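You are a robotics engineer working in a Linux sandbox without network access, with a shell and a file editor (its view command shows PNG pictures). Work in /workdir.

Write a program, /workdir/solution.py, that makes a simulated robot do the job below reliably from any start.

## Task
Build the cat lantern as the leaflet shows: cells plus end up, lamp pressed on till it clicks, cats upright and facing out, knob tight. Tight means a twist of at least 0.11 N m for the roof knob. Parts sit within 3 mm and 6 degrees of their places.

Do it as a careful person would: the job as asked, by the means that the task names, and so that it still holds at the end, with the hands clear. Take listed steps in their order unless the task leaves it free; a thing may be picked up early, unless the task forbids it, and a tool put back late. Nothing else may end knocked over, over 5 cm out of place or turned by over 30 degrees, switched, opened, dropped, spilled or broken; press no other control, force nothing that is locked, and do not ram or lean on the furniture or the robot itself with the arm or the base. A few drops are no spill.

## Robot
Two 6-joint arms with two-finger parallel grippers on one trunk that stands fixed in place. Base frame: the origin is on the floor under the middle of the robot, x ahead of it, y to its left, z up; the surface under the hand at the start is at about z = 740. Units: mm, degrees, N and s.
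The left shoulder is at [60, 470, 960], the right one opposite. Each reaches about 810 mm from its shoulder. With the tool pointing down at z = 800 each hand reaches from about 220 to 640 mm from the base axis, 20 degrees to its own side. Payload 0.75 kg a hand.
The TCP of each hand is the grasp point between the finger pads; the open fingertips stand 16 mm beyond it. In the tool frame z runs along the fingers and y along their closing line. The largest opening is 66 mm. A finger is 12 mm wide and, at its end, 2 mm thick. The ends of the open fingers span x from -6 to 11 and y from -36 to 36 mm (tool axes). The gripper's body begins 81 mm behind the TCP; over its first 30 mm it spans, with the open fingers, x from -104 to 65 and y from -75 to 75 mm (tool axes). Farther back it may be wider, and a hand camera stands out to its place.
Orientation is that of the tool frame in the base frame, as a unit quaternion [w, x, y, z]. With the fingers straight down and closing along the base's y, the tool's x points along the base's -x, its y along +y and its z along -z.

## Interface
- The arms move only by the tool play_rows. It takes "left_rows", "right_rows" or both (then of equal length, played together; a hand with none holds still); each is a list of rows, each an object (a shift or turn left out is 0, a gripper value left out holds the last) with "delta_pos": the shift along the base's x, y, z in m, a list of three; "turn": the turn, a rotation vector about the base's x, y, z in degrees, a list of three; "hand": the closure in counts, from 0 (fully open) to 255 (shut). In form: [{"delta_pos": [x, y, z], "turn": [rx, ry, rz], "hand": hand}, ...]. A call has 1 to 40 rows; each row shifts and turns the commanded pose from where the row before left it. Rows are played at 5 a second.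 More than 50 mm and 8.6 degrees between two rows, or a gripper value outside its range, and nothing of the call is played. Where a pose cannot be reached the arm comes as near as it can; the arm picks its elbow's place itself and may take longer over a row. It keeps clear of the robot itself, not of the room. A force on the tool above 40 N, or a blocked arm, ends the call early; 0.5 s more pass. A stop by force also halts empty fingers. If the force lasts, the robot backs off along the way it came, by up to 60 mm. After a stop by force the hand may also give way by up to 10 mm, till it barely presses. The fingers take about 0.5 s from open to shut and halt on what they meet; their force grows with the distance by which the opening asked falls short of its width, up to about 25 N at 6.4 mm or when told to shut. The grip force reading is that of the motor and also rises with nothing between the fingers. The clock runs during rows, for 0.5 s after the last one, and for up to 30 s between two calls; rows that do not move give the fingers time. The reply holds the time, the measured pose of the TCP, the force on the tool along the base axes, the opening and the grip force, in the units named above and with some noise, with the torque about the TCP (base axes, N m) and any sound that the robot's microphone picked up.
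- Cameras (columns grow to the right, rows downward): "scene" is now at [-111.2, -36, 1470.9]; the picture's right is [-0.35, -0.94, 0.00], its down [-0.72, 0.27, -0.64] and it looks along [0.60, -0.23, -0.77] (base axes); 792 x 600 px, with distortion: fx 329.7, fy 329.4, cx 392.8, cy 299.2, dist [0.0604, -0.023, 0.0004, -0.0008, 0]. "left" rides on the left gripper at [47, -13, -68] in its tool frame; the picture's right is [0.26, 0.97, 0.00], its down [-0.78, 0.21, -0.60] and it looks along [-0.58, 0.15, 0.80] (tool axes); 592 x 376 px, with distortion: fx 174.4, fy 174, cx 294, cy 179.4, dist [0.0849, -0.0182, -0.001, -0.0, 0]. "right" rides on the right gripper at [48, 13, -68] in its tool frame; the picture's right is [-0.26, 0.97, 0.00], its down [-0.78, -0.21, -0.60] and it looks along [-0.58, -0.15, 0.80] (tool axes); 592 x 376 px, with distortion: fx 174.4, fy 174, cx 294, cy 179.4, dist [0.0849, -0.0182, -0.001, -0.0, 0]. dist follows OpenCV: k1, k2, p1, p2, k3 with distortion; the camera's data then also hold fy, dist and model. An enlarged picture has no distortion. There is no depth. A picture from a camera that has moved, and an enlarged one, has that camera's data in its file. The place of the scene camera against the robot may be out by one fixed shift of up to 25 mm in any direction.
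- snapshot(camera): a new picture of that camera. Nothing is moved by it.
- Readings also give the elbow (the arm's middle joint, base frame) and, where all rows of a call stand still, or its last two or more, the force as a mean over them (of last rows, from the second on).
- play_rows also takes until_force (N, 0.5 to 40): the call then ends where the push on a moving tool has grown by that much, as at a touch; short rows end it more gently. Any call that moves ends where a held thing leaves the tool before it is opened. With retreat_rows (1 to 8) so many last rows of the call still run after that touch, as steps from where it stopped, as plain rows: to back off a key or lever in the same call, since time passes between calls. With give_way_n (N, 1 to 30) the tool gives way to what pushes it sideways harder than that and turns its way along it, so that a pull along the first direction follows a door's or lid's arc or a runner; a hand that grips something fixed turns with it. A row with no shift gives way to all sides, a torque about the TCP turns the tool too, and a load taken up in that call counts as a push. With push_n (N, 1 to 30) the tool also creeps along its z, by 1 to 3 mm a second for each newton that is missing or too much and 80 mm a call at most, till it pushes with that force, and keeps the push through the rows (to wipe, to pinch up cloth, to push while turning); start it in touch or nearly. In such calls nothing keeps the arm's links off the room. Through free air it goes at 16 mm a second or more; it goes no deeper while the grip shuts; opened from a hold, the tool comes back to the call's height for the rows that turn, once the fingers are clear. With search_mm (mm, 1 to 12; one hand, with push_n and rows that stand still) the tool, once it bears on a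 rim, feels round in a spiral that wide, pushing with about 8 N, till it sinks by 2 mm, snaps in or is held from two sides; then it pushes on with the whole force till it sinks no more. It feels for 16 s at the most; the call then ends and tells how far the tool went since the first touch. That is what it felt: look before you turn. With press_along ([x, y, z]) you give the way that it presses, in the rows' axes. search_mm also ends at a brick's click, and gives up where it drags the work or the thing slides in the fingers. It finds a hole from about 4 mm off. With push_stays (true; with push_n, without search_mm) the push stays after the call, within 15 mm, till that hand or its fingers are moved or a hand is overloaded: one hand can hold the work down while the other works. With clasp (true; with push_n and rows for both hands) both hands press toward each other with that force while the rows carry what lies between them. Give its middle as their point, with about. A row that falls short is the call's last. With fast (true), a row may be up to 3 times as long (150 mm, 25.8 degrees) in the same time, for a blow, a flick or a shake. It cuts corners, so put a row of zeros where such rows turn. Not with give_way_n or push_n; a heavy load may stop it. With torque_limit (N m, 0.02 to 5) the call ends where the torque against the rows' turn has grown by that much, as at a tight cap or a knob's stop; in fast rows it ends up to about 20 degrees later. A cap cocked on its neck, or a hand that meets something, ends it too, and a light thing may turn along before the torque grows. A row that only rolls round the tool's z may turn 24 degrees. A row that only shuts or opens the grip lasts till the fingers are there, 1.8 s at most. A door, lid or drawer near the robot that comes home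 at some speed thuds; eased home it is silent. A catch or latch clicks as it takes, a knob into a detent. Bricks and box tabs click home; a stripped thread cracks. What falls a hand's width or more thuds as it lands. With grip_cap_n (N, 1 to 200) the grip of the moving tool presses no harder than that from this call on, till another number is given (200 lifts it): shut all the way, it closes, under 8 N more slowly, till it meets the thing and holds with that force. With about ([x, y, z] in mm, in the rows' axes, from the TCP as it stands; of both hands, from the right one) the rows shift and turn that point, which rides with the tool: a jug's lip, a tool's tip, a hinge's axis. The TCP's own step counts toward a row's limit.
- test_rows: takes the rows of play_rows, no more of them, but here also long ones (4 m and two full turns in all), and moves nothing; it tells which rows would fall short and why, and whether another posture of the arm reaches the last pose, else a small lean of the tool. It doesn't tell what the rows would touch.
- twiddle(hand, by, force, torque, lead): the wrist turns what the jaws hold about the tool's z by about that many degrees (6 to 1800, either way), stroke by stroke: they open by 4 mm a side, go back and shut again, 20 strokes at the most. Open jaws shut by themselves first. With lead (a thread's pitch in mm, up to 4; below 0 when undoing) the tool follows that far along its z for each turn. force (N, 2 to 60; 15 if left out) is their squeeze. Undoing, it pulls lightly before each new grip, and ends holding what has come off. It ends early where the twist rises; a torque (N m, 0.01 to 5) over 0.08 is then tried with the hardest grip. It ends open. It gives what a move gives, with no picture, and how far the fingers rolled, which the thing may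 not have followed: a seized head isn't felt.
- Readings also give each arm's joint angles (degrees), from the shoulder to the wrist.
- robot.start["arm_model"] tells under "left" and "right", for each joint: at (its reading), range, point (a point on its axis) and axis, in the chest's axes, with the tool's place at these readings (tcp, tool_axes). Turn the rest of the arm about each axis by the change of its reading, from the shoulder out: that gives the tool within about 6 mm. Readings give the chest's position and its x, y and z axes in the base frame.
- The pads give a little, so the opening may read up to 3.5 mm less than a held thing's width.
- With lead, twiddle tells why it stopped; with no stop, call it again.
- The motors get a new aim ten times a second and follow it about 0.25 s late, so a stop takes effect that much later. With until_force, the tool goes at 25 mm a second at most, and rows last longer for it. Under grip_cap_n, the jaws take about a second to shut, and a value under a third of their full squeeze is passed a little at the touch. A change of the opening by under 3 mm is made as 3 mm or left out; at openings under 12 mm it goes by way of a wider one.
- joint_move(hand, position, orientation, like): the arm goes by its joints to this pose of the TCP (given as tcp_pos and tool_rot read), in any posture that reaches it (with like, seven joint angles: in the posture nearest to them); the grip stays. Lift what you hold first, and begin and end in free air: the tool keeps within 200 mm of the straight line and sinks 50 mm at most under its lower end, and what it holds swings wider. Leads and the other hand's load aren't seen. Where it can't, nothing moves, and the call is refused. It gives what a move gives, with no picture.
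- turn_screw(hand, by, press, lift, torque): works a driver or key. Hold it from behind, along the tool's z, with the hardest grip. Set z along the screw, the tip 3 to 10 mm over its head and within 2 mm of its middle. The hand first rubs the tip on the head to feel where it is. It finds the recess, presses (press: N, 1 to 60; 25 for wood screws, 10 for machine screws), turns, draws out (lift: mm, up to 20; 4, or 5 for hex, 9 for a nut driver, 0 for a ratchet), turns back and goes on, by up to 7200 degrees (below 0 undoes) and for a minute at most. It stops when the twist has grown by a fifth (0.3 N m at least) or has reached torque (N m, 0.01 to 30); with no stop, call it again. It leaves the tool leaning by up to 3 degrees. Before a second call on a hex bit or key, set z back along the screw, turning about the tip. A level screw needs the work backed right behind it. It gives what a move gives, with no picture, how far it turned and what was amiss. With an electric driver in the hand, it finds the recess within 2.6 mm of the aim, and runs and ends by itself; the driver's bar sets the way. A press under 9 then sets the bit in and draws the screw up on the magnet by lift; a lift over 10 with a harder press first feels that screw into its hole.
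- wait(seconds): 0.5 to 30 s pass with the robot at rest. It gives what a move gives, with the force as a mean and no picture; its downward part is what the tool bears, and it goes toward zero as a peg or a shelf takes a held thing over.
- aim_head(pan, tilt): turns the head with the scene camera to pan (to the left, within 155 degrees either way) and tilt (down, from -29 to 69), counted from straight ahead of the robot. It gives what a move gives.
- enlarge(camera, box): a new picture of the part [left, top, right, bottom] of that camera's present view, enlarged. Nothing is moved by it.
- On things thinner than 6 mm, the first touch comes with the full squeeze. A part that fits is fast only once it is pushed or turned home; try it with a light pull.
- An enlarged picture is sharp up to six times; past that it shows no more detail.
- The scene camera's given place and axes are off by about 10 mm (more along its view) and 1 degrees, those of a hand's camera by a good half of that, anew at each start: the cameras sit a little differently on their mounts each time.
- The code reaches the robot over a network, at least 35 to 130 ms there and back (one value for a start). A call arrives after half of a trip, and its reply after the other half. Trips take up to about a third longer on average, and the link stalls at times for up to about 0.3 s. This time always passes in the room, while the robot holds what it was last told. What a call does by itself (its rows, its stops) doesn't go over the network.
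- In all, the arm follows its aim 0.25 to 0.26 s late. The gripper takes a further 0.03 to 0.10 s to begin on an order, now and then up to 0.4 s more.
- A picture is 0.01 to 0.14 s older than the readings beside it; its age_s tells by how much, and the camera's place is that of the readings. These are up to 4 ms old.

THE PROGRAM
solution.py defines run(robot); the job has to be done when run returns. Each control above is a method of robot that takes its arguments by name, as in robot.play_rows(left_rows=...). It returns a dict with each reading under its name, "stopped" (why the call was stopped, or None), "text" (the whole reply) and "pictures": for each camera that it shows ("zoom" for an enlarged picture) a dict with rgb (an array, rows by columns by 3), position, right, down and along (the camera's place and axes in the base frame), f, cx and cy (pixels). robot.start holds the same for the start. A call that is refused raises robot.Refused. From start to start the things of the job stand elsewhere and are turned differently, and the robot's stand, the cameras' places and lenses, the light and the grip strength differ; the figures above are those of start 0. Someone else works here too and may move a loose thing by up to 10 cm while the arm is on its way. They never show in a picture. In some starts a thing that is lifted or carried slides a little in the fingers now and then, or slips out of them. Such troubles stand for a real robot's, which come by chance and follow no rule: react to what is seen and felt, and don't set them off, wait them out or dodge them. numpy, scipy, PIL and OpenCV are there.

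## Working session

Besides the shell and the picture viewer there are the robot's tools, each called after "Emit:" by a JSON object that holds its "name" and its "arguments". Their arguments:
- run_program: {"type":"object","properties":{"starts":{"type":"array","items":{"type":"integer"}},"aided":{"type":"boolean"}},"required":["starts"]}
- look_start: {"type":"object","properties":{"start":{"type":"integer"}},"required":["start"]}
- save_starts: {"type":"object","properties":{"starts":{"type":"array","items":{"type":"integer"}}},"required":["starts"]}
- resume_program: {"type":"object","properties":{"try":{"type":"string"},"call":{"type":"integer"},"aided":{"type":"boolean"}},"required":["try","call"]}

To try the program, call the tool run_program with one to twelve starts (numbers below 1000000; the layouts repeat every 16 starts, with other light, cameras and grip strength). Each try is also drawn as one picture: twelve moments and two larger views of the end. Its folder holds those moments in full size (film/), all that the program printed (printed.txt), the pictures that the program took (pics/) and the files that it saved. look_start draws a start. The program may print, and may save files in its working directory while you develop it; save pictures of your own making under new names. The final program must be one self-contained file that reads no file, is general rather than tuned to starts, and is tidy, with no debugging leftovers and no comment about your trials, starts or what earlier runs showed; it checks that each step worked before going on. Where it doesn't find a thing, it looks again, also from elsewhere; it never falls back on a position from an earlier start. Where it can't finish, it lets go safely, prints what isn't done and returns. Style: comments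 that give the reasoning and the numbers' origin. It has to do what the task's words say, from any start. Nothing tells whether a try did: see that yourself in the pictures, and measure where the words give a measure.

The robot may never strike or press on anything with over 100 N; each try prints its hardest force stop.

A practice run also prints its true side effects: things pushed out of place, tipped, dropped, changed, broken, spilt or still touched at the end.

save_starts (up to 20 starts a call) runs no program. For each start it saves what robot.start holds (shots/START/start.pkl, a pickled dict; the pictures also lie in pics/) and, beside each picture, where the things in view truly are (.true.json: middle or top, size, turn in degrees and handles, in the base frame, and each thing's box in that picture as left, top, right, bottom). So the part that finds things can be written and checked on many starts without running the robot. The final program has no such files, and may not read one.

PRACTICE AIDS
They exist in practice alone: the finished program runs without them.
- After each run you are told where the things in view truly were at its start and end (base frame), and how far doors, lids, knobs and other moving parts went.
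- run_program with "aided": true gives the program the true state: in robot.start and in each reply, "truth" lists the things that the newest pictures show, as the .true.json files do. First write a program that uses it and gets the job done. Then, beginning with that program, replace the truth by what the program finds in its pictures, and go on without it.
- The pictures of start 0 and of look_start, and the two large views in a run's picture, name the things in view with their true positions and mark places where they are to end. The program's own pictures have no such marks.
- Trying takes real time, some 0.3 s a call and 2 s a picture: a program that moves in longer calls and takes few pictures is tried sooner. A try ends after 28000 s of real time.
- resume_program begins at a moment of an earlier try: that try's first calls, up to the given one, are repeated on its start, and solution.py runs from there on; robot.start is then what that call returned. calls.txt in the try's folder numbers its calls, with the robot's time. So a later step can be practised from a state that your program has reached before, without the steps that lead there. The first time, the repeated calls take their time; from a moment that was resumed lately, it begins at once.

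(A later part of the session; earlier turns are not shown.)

```bash
cd /workdir && ls -la . src dev keep runs 2>/dev/null | head -120 && wc -l src/*
```

```text
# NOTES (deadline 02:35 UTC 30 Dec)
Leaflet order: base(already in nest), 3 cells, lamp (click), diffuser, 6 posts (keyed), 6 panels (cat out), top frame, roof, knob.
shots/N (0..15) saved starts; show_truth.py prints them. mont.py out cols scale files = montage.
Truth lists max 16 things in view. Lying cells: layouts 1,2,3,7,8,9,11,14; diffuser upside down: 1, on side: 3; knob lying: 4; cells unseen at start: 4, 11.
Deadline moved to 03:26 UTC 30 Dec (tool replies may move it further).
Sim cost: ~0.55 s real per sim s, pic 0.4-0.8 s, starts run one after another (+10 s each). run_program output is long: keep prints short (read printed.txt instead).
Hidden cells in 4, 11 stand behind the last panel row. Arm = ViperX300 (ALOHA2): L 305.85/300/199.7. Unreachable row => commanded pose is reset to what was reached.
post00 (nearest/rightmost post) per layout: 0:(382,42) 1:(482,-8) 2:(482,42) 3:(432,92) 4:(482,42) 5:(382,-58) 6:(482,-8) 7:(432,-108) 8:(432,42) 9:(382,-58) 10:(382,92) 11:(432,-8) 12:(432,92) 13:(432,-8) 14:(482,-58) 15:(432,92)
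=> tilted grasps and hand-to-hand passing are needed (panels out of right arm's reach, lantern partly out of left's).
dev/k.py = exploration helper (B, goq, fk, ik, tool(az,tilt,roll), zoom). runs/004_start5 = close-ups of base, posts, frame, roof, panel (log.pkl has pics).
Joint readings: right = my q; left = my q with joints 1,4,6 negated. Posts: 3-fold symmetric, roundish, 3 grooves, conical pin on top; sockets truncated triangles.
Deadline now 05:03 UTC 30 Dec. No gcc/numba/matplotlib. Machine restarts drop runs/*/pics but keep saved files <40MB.
Plan: src/*.py concatenated by build.py into solution.py. World frame = lantern base centre on board top. Model-based edge fitting (meshes), online arm calibration.
.:
total 160
drwxr-xr-x  9 agent agent   4096 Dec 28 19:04 .
drwxr-xr-x 22 root  root    4096 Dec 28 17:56 ..
-rw-r--r--  1 agent agent    561 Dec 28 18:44 build.py
drwxr-xr-x  2 agent agent   4096 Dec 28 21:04 dev
drwxr-xr-x 23 agent agent   4096 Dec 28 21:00 keep
-rw-r--r--  1 agent agent    580 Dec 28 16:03 mont.py
-rw-r--r--  1 agent agent    850 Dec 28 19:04 ov.py
drwxr-xr-x  2 agent agent   4096 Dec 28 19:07 pics
drwxr-xr-x 31 agent agent   4096 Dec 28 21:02 runs
drwxr-xr-x 18 agent agent   4096 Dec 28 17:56 shots
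-rw-r--r--  1 agent agent    516 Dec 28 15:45 show_truth.py
-rw-r--r--  1 agent agent 101039 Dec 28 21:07 solution.py
drwxr-xr-x  2 agent agent   4096 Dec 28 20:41 src
drwxr-xr-x  3 agent agent   4096 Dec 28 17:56 start0

dev:
total 2932
drwxr-xr-x 2 agent agent    4096 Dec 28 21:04 .
drwxr-xr-x 9 agent agent    4096 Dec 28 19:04 ..
-rw-r--r-- 1 agent agent     422 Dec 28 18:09 a1.py
-rw-r--r-- 1 agent agent    1149 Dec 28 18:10 a2.py
-rw-r--r-- 1 agent agent    2241 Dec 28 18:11 a3.py
-rw-r--r-- 1 agent agent    1284 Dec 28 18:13 a4.py
-rw-r--r-- 1 agent agent     269 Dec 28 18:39 a5.py
-rw-r--r-- 1 agent agent    1730 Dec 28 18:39 a6.py
-rw-r--r-- 1 agent agent    3086 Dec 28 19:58 all.py
-rw-r--r-- 1 agent agent    1524 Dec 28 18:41 arms.pkl
-rw-r--r-- 1 agent agent     464 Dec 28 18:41 b1.py
-rw-r--r-- 1 agent agent     974 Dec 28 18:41 b2.py
-rw-r--r-- 1 agent agent     611 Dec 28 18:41 b3.py
-rw-r--r-- 1 agent agent    1149 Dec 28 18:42 b4.py
-rw-r--r-- 1 agent agent    1543 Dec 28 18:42 b5.py
-rw-r--r-- 1 agent agent     299 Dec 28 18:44 b6.py
-rw-r--r-- 1 agent agent     486 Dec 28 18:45 b7.py
-rw-r--r-- 1 agent agent     370 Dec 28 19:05 b8.py
-rw-r--r-- 1 agent agent     421 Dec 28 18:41 bund.py
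-rw-r--r-- 1 agent agent    2771 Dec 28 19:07 bundle.py
-rw-r--r-- 1 agent agent    4806 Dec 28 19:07 c1.py
-rw-r--r-- 1 agent agent  964166 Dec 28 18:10 cal.pkl
-rw-r--r-- 1 agent agent    1445 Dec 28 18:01 cams.pkl
-rw-r--r-- 1 agent agent 1484760 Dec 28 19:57 cols.pkl
-rw-r--r-- 1 agent agent    1361 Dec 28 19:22 d1.py
-rw-r--r-- 1 agent agent    2962 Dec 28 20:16 d1a.txt
-rw-r--r-- 1 agent agent    2992 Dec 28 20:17 d1b.txt
-rw-r--r-- 1 agent agent    1352 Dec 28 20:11 d2.py
-rw-r--r-- 1 agent agent    1696 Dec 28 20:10 d3.py
-rw-r--r-- 1 agent agent     782 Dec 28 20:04 d4.py
-rw-r--r-- 1 agent agent     479 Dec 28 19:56 e0.py
-rw-r--r-- 1 agent agent    1577 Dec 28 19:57 e1.py
-rw-r--r-- 1 agent agent    2088 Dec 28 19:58 harness.py
-rw-r--r-- 1 agent agent  237735 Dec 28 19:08 j1.pkl
-rw-r--r-- 1 agent agent    1329 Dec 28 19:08 j1.py
-rw-r--r-- 1 agent agent    1159 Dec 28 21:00 j2.py
-rw-r--r-- 1 agent agent    1493 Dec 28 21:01 j3.py
-rw-r--r-- 1 agent agent    1721 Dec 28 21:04 j4.py
-rw-r--r-- 1 agent agent    1006 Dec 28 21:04 j5.py
-rw-r--r-- 1 agent agent     524 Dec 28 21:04 j6.py
-rw-r--r-- 1 agent agent    3981 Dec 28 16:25 k.py
-rw-r--r-- 1 agent agent    1873 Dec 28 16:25 kin0.py
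-rw-r--r-- 1 agent agent    1443 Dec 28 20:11 lab0.pkl
-rw-r--r-- 1 agent agent    1443 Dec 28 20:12 lab1.pkl
-rw-r--r-- 1 agent agent    1443 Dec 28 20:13 lab10.pkl
-rw-r--r-- 1 agent agent    1260 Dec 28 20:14 lab11.pkl
-rw-r--r-- 1 agent agent    1443 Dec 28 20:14 lab12.pkl
-rw-r--r-- 1 agent agent    1443 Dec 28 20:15 lab13.pkl
-rw-r--r-- 1 agent agent    1443 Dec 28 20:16 lab14.pkl
-rw-r--r-- 1 agent agent    1443 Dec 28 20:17 lab15.pkl
-rw-r--r-- 1 agent agent    1443 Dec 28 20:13 lab2.pkl
-rw-r--r-- 1 agent agent    1443 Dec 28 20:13 lab3.pkl
-rw-r--r-- 1 agent agent    1260 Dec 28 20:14 lab4.pkl
-rw-r--r-- 1 agent agent    1443 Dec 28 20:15 lab5.pkl
-rw-r--r-- 1 agent agent    1443 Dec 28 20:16 lab6.pkl
-rw-r--r-- 1 agent agent    1443 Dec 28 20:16 lab7.pkl
-rw-r--r-- 1 agent agent    1443 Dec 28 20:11 lab8.pkl
-rw-r--r-- 1 agent agent    1443 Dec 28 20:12 lab9.pkl
-rw-r--r-- 1 agent agent     660 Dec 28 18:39 ld.py
-rw-r--r-- 1 agent agent     819 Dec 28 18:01 m1.py
-rw-r--r-- 1 agent agent    1063 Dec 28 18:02 m2.py
-rw-r--r-- 1 agent agent     822 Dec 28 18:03 m3.py
-rw-r--r-- 1 agent agent     969 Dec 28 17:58 meas.py
-rw-r--r-- 1 agent agent    3176 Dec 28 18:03 p1.pkl
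-rw-r--r-- 1 agent agent    2383 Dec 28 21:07 p2.py
-rw-r--r-- 1 agent agent     786 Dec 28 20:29 p3.py
-rw-r--r-- 1 agent agent     659 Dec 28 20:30 p4.py
-rw-r--r-- 1 agent agent     452 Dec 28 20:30 p5.py
-rw-r--r-- 1 agent agent     557 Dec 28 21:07 pa.txt
-rw-r--r-- 1 agent agent     732 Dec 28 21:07 pb.txt
-rw-r--r-- 1 agent agent    4572 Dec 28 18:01 pm.py
-rw-r--r-- 1 agent agent    2108 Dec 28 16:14 x0.py
-rw-r--r-- 1 agent agent    3834 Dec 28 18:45 x1.py
-rw-r--r-- 1 agent agent    1519 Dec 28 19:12 x2.py
-rw-r--r-- 1 agent agent     457 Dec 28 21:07 x3.py
-rw-r--r-- 1 agent agent    1615 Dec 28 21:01 x4.py

keep:
total 92
drwxr-xr-x 23 agent agent 4096 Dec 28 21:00 .
drwxr-xr-x  9 agent agent 4096 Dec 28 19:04 ..
drwxr-xr-x  4 agent agent 4096 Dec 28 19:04 007_start10
drwxr-xr-x  4 agent agent 4096 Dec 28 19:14 008_start16
drwxr-xr-x  4 agent agent 4096 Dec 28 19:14 008_start17
drwxr-xr-x  4 agent agent 4096 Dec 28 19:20 009_start18
drwxr-xr-x  4 agent agent 4096 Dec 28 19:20 009_start19
drwxr-xr-x  4 agent agent 4096 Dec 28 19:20 009_start20
drwxr-xr-x  4 agent agent 4096 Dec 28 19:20 009_start21
drwxr-xr-x  4 agent agent 4096 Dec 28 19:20 009_start22
drwxr-xr-x  4 agent agent 4096 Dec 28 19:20 009_start23
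drwxr-xr-x  4 agent agent 4096 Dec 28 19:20 009_start24
drwxr-xr-x  4 agent agent 4096 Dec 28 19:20 010_start25
drwxr-xr-x  4 agent agent 4096 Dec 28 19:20 010_start26
drwxr-xr-x  4 agent agent 4096 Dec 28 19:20 010_start27
drwxr-xr-x  4 agent agent 4096 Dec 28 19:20 010_start28
drwxr-xr-x  4 agent agent 4096 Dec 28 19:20 010_start29
drwxr-xr-x  4 agent agent 4096 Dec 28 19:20 010_start30
drwxr-xr-x  4 agent agent 4096 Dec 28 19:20 010_start31
drwxr-xr-x  2 agent agent 4096 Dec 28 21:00 011_start21
drwxr-xr-x  2 agent agent 4096 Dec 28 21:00 011_start23
  158 src/10_geometry.py
   66 src/20_shapes.py
   25 src/25_gripper.py
  274 src/30_vision.py
   64 src/35_plan_view.py
   63 src/40_arm.py
  222 src/45_hand.py
   63 src/50_room.py
   75 src/52_parts.py
  178 src/55_finding.py
  304 src/60_bench.py
  182 src/65_planning.py
  259 src/70_building.py
 1933 total
```

```bash
cd /workdir && cat src/10_geometry.py src/20_shapes.py src/25_gripper.py src/52_parts.py
```

```text
import cv2
import numpy as np
from scipy.optimize import linear_sum_assignment
from scipy.spatial import cKDTree
from scipy.spatial.transform import Rotation

# ---------------------------------------------------------------- poses
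# A pose is a 4x4 matrix in mm.  A small change of one is a 6-vector in its own
# axes: a shift in mm, then a turn in degrees.

X, Y, Z = np.eye(3)
RAD = np.pi / 180
norm = np.linalg.norm


def unit(v):
    return v / np.maximum(norm(v, axis=-1, keepdims=True), 1e-12)


def turn(vector):
    """The rotation matrix of a rotation vector in degrees."""
    return cv2.Rodrigues(np.asarray(vector, float) * RAD)[0]


def turn_of(R):
    return Rotation.from_matrix(R[:3, :3]).as_rotvec(degrees=True)


def pose(p=(0, 0, 0), R=np.eye(3)):
    """A pose from a place and axes, or a stack of poses from stacks of them."""
    T = np.zeros(np.broadcast_shapes(np.shape(p)[:-1], R.shape[:-2]) + (4, 4))
    T[..., :3, :3], T[..., :3, 3], T[..., 3, 3] = R, p, 1
    return T


def at(x=0, y=0, z=0, yaw=0):
    return pose((x, y, z), turn(Z * yaw))


def inv(T):
    R = np.swapaxes(T[..., :3, :3], -1, -2)
    return pose(-(R @ T[..., :3, 3:])[..., 0], R)


def carry(T, points):
    return np.asarray(points, float) @ T[:3, :3].T + T[:3, 3]


def nudged(T, change):
    return T @ pose(change[:3], turn(change[3:]))


def change_of(A, B):
    """The change that nudges pose A into pose B."""
    D = inv(A) @ B
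    return np.r_[D[:3, 3], turn_of(D)]


def shifted(T, shift):
    return pose(T[..., :3, 3] + shift, T[..., :3, :3])


def spread(shift, angle):
    """The covariance of a pose from its standard deviations in mm and degrees."""
    return np.diag(np.r_[np.ones(3) * shift, np.ones(3) * angle] ** 2)


def transfer(T):
    """The matrix that turns a change of a frame into that of a frame fixed to it at T."""
    A = np.zeros((6, 6))
    A[:3, :3] = A[3:, 3:] = T[:3, :3].T
    A[:3, 3:] = T[:3, :3].T @ np.cross(np.eye(3), T[:3, 3]).T * RAD
    return A


def heading(angle):
    return np.array([np.cos(angle * RAD), np.sin(angle * RAD), 0])


def bearing(v):
    return np.arctan2(v[1], v[0]) / RAD


def wrapped(angle, period=360):
    return (angle + period / 2) % period - period / 2


def angle_between(a, b):
    return np.arccos(np.clip((unit(a) * unit(b)).sum(-1), -1, 1)) / RAD


# ---------------------------------------------------------------- shapes

class Shape:
    """A surface: triangles with their colours, and the edges that may show in a picture."""

    def __init__(self, triangles, colours, edges, normals, sharp):
        self.triangles, self.colours = triangles, colours
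        self.edges, self.normals, self.sharp = edges, normals, sharp
        corners = triangles.reshape(-1, 3)
        self.low, self.high = corners.min(0), corners.max(0)
        self.middle = (self.low + self.high) / 2
        self.radius = norm(corners - self.middle, axis=1).max()

    def moved(self, T):
        return Shape(carry(T, self.triangles), self.colours, carry(T, self.edges),
                     self.normals @ T[:3, :3].T, self.sharp)

    def around(self, count, phase=0):
        return joined(*(self.moved(at(yaw=phase + k * 360 / count)) for k in range(count)))


def joined(*shapes):
    return Shape(*(np.concatenate([getattr(s, name) for s in shapes])
                   for name in ('triangles', 'colours', 'edges', 'normals', 'sharp')))


def loft(layers, colour):
    """The closed surface through outlines given as (corners, z).

    Corners run anticlockwise; layers go up the outside and down into any hollow.
    colour is one RGB value, or one for each band from the bottom cap to the top cap.
    """
    rings = [np.c_[outline, np.full(len(outline), z)] for outline, z in layers]
    rings = np.array([rings[0] * 0 + rings[0].mean(0), *rings, rings[-1] * 0 + rings[-1].mean(0)])
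    ahead = np.roll(rings, -1, axis=1)
    a, b, c, d = rings[:-1], ahead[:-1], ahead[1:], rings[1:]
    normal = unit(np.cross(c - a, d - b))
    paint = np.broadcast_to(np.reshape(colour, (-1, 1, 3)), a.shape).astype(float)
    triangles = np.concatenate([np.stack([a, b, c], 2)[1:], np.stack([a, c, d], 2)[:-1]])
    colours = np.concatenate([paint[1:], paint[:-1]])
    edges = np.concatenate([np.stack([a, b], 2)[1:], np.stack([a, d], 2)[1:-1]]).reshape(-1, 2, 3)
    normals = np.concatenate([np.stack([normal[:-1], normal[1:]], 2),
                              np.stack([np.roll(normal, 1, axis=1), normal], 2)[1:-1]]).reshape(-1, 2, 3)
    # Faces that meet at over 35 degrees, or differ in colour, show their edge from any side.
    sharp = (normals[:, 0] * normals[:, 1]).sum(1) < np.cos(35 * RAD)
    sharp[:paint[1:, :, 0].size] |= (paint[1:] != paint[:-1]).any(2).ravel()
    return Shape(triangles.reshape(-1, 3, 3), colours.reshape(-1, 3), edges, normals, sharp)


def polygon(count, radius, phase=0):
    return radius * np.array([heading(phase + k * 360 / count)[:2] for k in range(count)])


def slab(x0, x1, y0, y1):
    return np.array([[x1, y1], [x0, y1], [x0, y0], [x1, y0]], float)


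def rectangle(x, y):
    return slab(-x / 2, x / 2, -y / 2, y / 2)


def lathe(profile, colour, count=24, phase=0):
    return loft([(polygon(count, r, phase), z) for r, z in profile], colour)


def block(x, y, z0, z1, colour):
    return loft([(rectangle(x, y), z0), (rectangle(x, y), z1)], colour)
# ---------------------------------------------------------------- the kit
# Sizes are measured in enlarged pictures of the parts, to about 0.1 mm.  The board's frame has
# its origin on the board under the middle of the lantern's base, x away from the robot, z up.

BROWN, GREY, BLACK, WOOD = (165, 100, 58), (70, 65, 65), (42, 29, 18), (227, 200, 148)
CREAM, ORANGE, STEEL, WHITE = (188, 159, 120), (235, 180, 85), (195, 190, 185), (215, 210, 202)
BLUE, GOLD, AMBER, YELLOW = (56, 57, 78), (190, 135, 45), (225, 190, 140), (228, 220, 148)

BOARD_X, BOARD_Y, TABLE_Z = 135, 369, -14    # half sizes; the table lies one board's thickness lower
CORNER = 54.0                                # from the lantern's middle to a post
SILL = 20.6                                  # height of the sockets and of the sills between them
CUP = 15.5                                   # from the middle to a cell's cup
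POST_HOLDERS = [(-7.8 + 55 * i, 122 + 50 * j) for i in range(3) for j in range(2)]
PANEL_RACKS = [(-7.8 + 55 * i, 245 + 80 * j) for i in range(3) for j in range(2)]
CELL_RINGS = [(-88, 245 + 45 * i) for i in range(3)]
FRAME_REST = (66, -170, 9)


def triangle(flat, apex):
    """A triangle with cut corners, one of them toward -x, by its sides' distances from the middle."""
    y = (apex - flat / 2) / np.sin(60 * RAD)
    return np.array([turn(Z * 120 * k) @ [flat, side * y, 0] for k in range(3) for side in (-1, 1)])[:, :2]


def rib(bevel):
    """The outline of one of a post's three ribs, which lies toward -x between two grooves."""
    radius, groove = 8.5 - bevel, 1.85 + bevel
    lip = np.arcsin(groove / radius) / RAD
    outer = [radius * heading(a) for a in np.linspace(120 + lip, 240 - lip, 5)]
    return np.array(outer + [turn(Z * 240) @ [3.3, -groove, 0], turn(Z * 120) @ [3.3, groove, 0]])[:, :2]


BASE = joined(
    lathe([(69, 0), (69, 7.1), (68, 8)], BROWN, 6, 30),
    block(6, 42, 8, SILL - 0.1, BROWN).moved(at(CORNER * np.cos(30 * RAD))).around(6),
    loft([(triangle(7.25, 9.25), 8), (triangle(7.25, 9.25), SILL), (triangle(4.95, 6.95), SILL),
          (triangle(4.05, 6.05), SILL - 1.2), (triangle(4.05, 6.05), 8.5)], BROWN).moved(at(CORNER)).around(6, 30),
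    lathe([(9.47, 8), (9.47, 26.5), (8.4, 26.5), (7.45, 25.5), (7.45, 8.5)], BROWN).moved(at(CUP)).around(3),
    lathe([(4, 8), (4, 65.5), (3, 66.6)], STEEL, 16))
BOARD = joined(
    block(2 * BOARD_X, 2 * BOARD_Y, TABLE_Z, 0, WOOD),
    block(8.8, 27.6, 0, 7.6, GREY).moved(at(63.4)).around(3),
    *(lathe([(10.4, 0), (10.4, 12.6), (8.3, 12.6), (8.3, 0.5)], GREY, 16).moved(at(*p)) for p in CELL_RINGS),
    *(lathe([(9.9, 0), (9.9, 12.5), (7.5, 12.5), (7.5, 0.5)], GREY, 16).moved(at(*p)) for p in POST_HOLDERS),
    *(loft([(rectangle(10.6, 54.7), 0), (rectangle(10.6, 54.7), 12), (rectangle(4, 47.7), 12),
            (rectangle(4, 47.7), 0.5)], GREY).moved(at(*p)) for p in PANEL_RACKS))
POST = joined(
    loft([(triangle(3, 5), 0), (triangle(3.9, 5.9), 0.9), (triangle(3.9, 5.9), 11.2)], BLACK),
    loft([(rib(0), 11.2), (rib(0), 83), (rib(0.9), 84)], BLACK).around(3),
    lathe([(3.8, 11.2), (3.8, 84)], BLACK, 6, 30),
    lathe([(2.95, 84), (2.95, 89.3), (1.35, 90.9)], BLACK, 12))
PANEL = block(3, 46.5, 0, 70.7, CREAM)
FRAME = joined(
    block(10, 38.5, 0.8, 7.7, ORANGE).moved(at(CORNER * np.cos(30 * RAD))).around(6),
    lathe([(3.4, 1.3), (4.7, 0), (9.05, 0), (9.05, 8), (4.7, 8), (3.4, 6.7), (3.4, 1.3)], ORANGE, 16)
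    .moved(at(CORNER)).around(6, 30))
CELL = lathe([(6.3, 0), (7, 0.8), (7, 34.2), (7, 48.7), (6.2, 49.5), (2.7, 49.5), (2.7, 50.1)],
             [BLUE] * 3 + [WHITE] * 3 + [STEEL] * 2)
LAMP = lathe([(4.2, 8), (4.2, 1.1), (5.3, 0), (22.75, 0), (22.75, 8.9), (10, 8.9), (10, 18.4), (4.9, 18.6), (4.9, 20.2)],
             [WHITE] * 8 + [YELLOW] * 2, 32)
DIFFUSER = lathe([(10.5, 13.6), (10.5, 1), (11.5, 0), (13.5, 0), (13.5, 13.5), (12.35, 16.2), (3, 17.8)], AMBER, 32)
KNOB = lathe([(4.3, 9), (4.3, 0.8), (5.1, 0), (9.2, 0), (9.2, 9.6), (13.4, 12.4), (13.4, 22.6), (9.6, 25.9), (4, 26.8)], GOLD)
ROOF = joined(
    loft([(slab(38.2, 40.2, -15, 15), 0), (slab(38.2, 41.4, -15, 15), 2), (slab(38.2, 41.4, -15, 15), 6.8)], BROWN).around(6),
    lathe([(68, 6.8), (68, 9.3), (16, 33.9), (16, 47)], BROWN, 6, 30),
    lathe([(3.8, 47), (3.8, 56)], STEEL, 12))
# ---------------------------------------------------------------- the robot and the room
# The hand is measured in the scene camera's pictures and given in the tool's frame.

def box(x0, x1, y0, y1, z0, z1):
    return loft([(slab(x0, x1, y0, y1), z0), (slab(x0, x1, y0, y1), z1)], GREY)


def finger(way):
    """A finger whose tip touches y = 0, from sections (z, x from, x to, y from, y to)."""
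    sections = [(-78, -15, 21, 7, 32), (-56, -27, 25, 7.4, 33), (-42, -22.8, 20, 6, 27.7), (16, -1.6, 8.5, 0, 1.7)]
    return loft([(slab(x0, x1, *sorted((way * y0, way * y1))), z) for z, x0, x1, y0, y1 in sections], GREY)


FINGERS = [finger(1), finger(-1)]
# The rail, the wrist, the housing and its stalk on the back of the hand, and the hand's camera.
PALMS = {side: joined(box(-20, 22, -75, 75, -111, -75), box(-28, 28, -28, 28, -200, -111),
                      box(-106, -55, -23, 23, -142, -92), box(-55, -20, -18, 18, -135, -88),
                      box(34, 66, y - 15, y + 15, -92, -60)) for side, y in (('left', -13), ('right', 13))}
LOWER_ARM = box(-42, 42, -34, 34, -300, 22)
PINCH = np.array([3.4, 0, 11])                   # the middle of the pads, 5 mm behind the tips
DECK = box(-150, 180, -620, 620, 700, 835)       # the plate that the arms stand on, in the robot's frame
# The leaflet leans back by 30.5 degrees behind the board.  The wedge holds it wherever it may stand there.
LEAFLET = loft([(slab(0.59 * z, 0.59 * z + 4, -211, 211), z) for z in np.linspace(0, 262, 19)], WHITE)
LEAFLET_REST = (180, 35, TABLE_Z + 1)
WEDGE = loft([(slab(z / 2 - 42, 200, -310, 310), z) for z in range(0, 300, 20)], WHITE)
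# ---------------------------------------------------------------- the kinds of parts

ALL_ROUND = [*range(-165, 181, 15), -7, 7]
FROM_ABOVE = [*range(-30, 31, 15), -7, 7]


def pinches(point, width, tilts, yaws=(0,), cost=0):
    """Grips at a point of a part: the tool's pose in the part's frame, the width and a cost.

    The fingers close along the part's y, turned by a yaw; at tilt 0 they come from above.
    """
    turns = np.array([about(2, yaw) @ about(1, 180 - tilt) for yaw in yaws for tilt in tilts])
    return [(G, width, cost) for G in pose(point - turns @ PINCH, turns)]


class Kind:
    """A shape, how often it repeats in a turn about its z, and the ways to lie and to be held.

    From the height entry over its seat it may first touch the lantern; below caught it is surely
    guided, by parts of the kind bearer or else by the base.  It may be let go at any of the
    heights in drops.
    """

    def __init__(self, name, shape, folds, rests, grips, entry, caught, bearer=None, drops=(0,)):
        self.name, self.shape, self.folds = name, shape, folds
        self.entry, self.caught, self.bearer, self.drops = entry, caught, bearer, drops
        self.points = sprinkled(shape, 3)
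        self.turns = pose(R=about(2, np.arange(folds) * 360 / folds))
        self.rests = [about(2, yaw) @ about(1, tilt) for tilt, yaws in rests for yaw in yaws]
        self.grips, self.widths, self.costs = (np.array(column) for column in zip(*grips))


class Part(Frame):
    def __init__(self, kind, T):
        super().__init__(T, shape=kind.shape)
        self.kind, self.points = kind, kind.points
        self.seat = self.width = None

    def middle(self):
        return carry(self.place(), self.shape.middle)


CELLS = Kind('cell', CELL, 24, [(0, [0]), (90, range(0, 360, 15))],
             [g for z in (41, 25, 10) for g in pinches(Z * z, 14, ALL_ROUND)], 18, 13)
LAMPS = Kind('lamp', LAMP, 24, [(0, [0]), (148, range(0, 360, 30))],
             [g for tilt in FROM_ABOVE for g in pinches(Z * (15 + abs(tilt) / 16), 20, [tilt])]
             + pinches(Z * 6.3, 45.5, ALL_ROUND, cost=2), 8.1, 5)
DIFFUSERS = Kind('diffuser', DIFFUSER, 24, [(0, [0]), (180, [0]), (90, range(0, 360, 20))],
                 pinches(Z * 9, 27, ALL_ROUND), 11.3, 6, LAMPS)
POSTS = Kind('post', POST, 3, [(90, range(0, 360, 10))],
             [g for z in (74, 50, 26) for g in pinches(Z * z, 17, ALL_ROUND, range(0, 120, 15))], 11.2, 7)
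PANELS = Kind('panel', PANEL, 1, [(90, range(0, 360, 10)), (-90, range(0, 360, 10))],
              [g for y, z in ((0, 61), (-12, 62), (12, 62), (-14, 44), (14, 44), (-14, 26), (14, 26))
               for g in pinches(Y * y + Z * z, 3, ALL_ROUND + [-52, -37, -22, 22, 37, 52], (90, -90), abs(y) / 30)], 80, 68, POSTS, (0, 8, 16))
FRAMES = Kind('top frame', FRAME, 6, [(0, range(0, 60, 5))],
              pinches(X * CORNER * np.cos(30 * RAD) + Z * 5.5, 10, FROM_ABOVE, (90, -90)), 6.9, 3, POSTS)
ROOFS = Kind('roof', ROOF, 6, [(0, range(0, 60, 5))], pinches(Z * 41.5, 27.7, FROM_ABOVE, [30]), 6.8, 3.5, FRAMES)
KNOBS = Kind('knob', KNOB, 24, [(0, [0]), (180, [0]), (90, range(0, 360, 20)), (68, range(0, 360, 20))],
             pinches(Z * 17.5, 26.8, ALL_ROUND), 9, 7.5, ROOFS)

# The leaflet's steps: the parts' poses in the finished lantern.  A panel's cat is on its -x face.
STEPS = [(CELLS, [at(yaw=120 * k) @ at(CUP, 0, 8.5) for k in range(3)]),
         (LAMPS, [at(z=58.5)]),
         (DIFFUSERS, [at(z=67.4)]),
         (POSTS, [at(yaw=30 + 60 * k) @ at(CORNER, 0, 9.4) for k in range(6)]),
         (PANELS, [at(yaw=60 * k) @ at(CORNER * np.cos(30 * RAD), 0, SILL, 180) for k in range(6)]),
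         (FRAMES, [at(z=93.4)]),
         (ROOFS, [at(z=94.6)]),
         (KNOBS, [at(z=141.6)])]


def kit_in_holders():
    """The parts that come in holders of their own.  The panels lean back in their racks' play."""
    return [Part(FRAMES, at(*FRAME_REST)), *(Part(POSTS, at(*p, 1, -90)) for p in POST_HOLDERS),
            *(Part(PANELS, pose((*p, 0.3), turn(Y * 2.3))) for p in PANEL_RACKS)]
```

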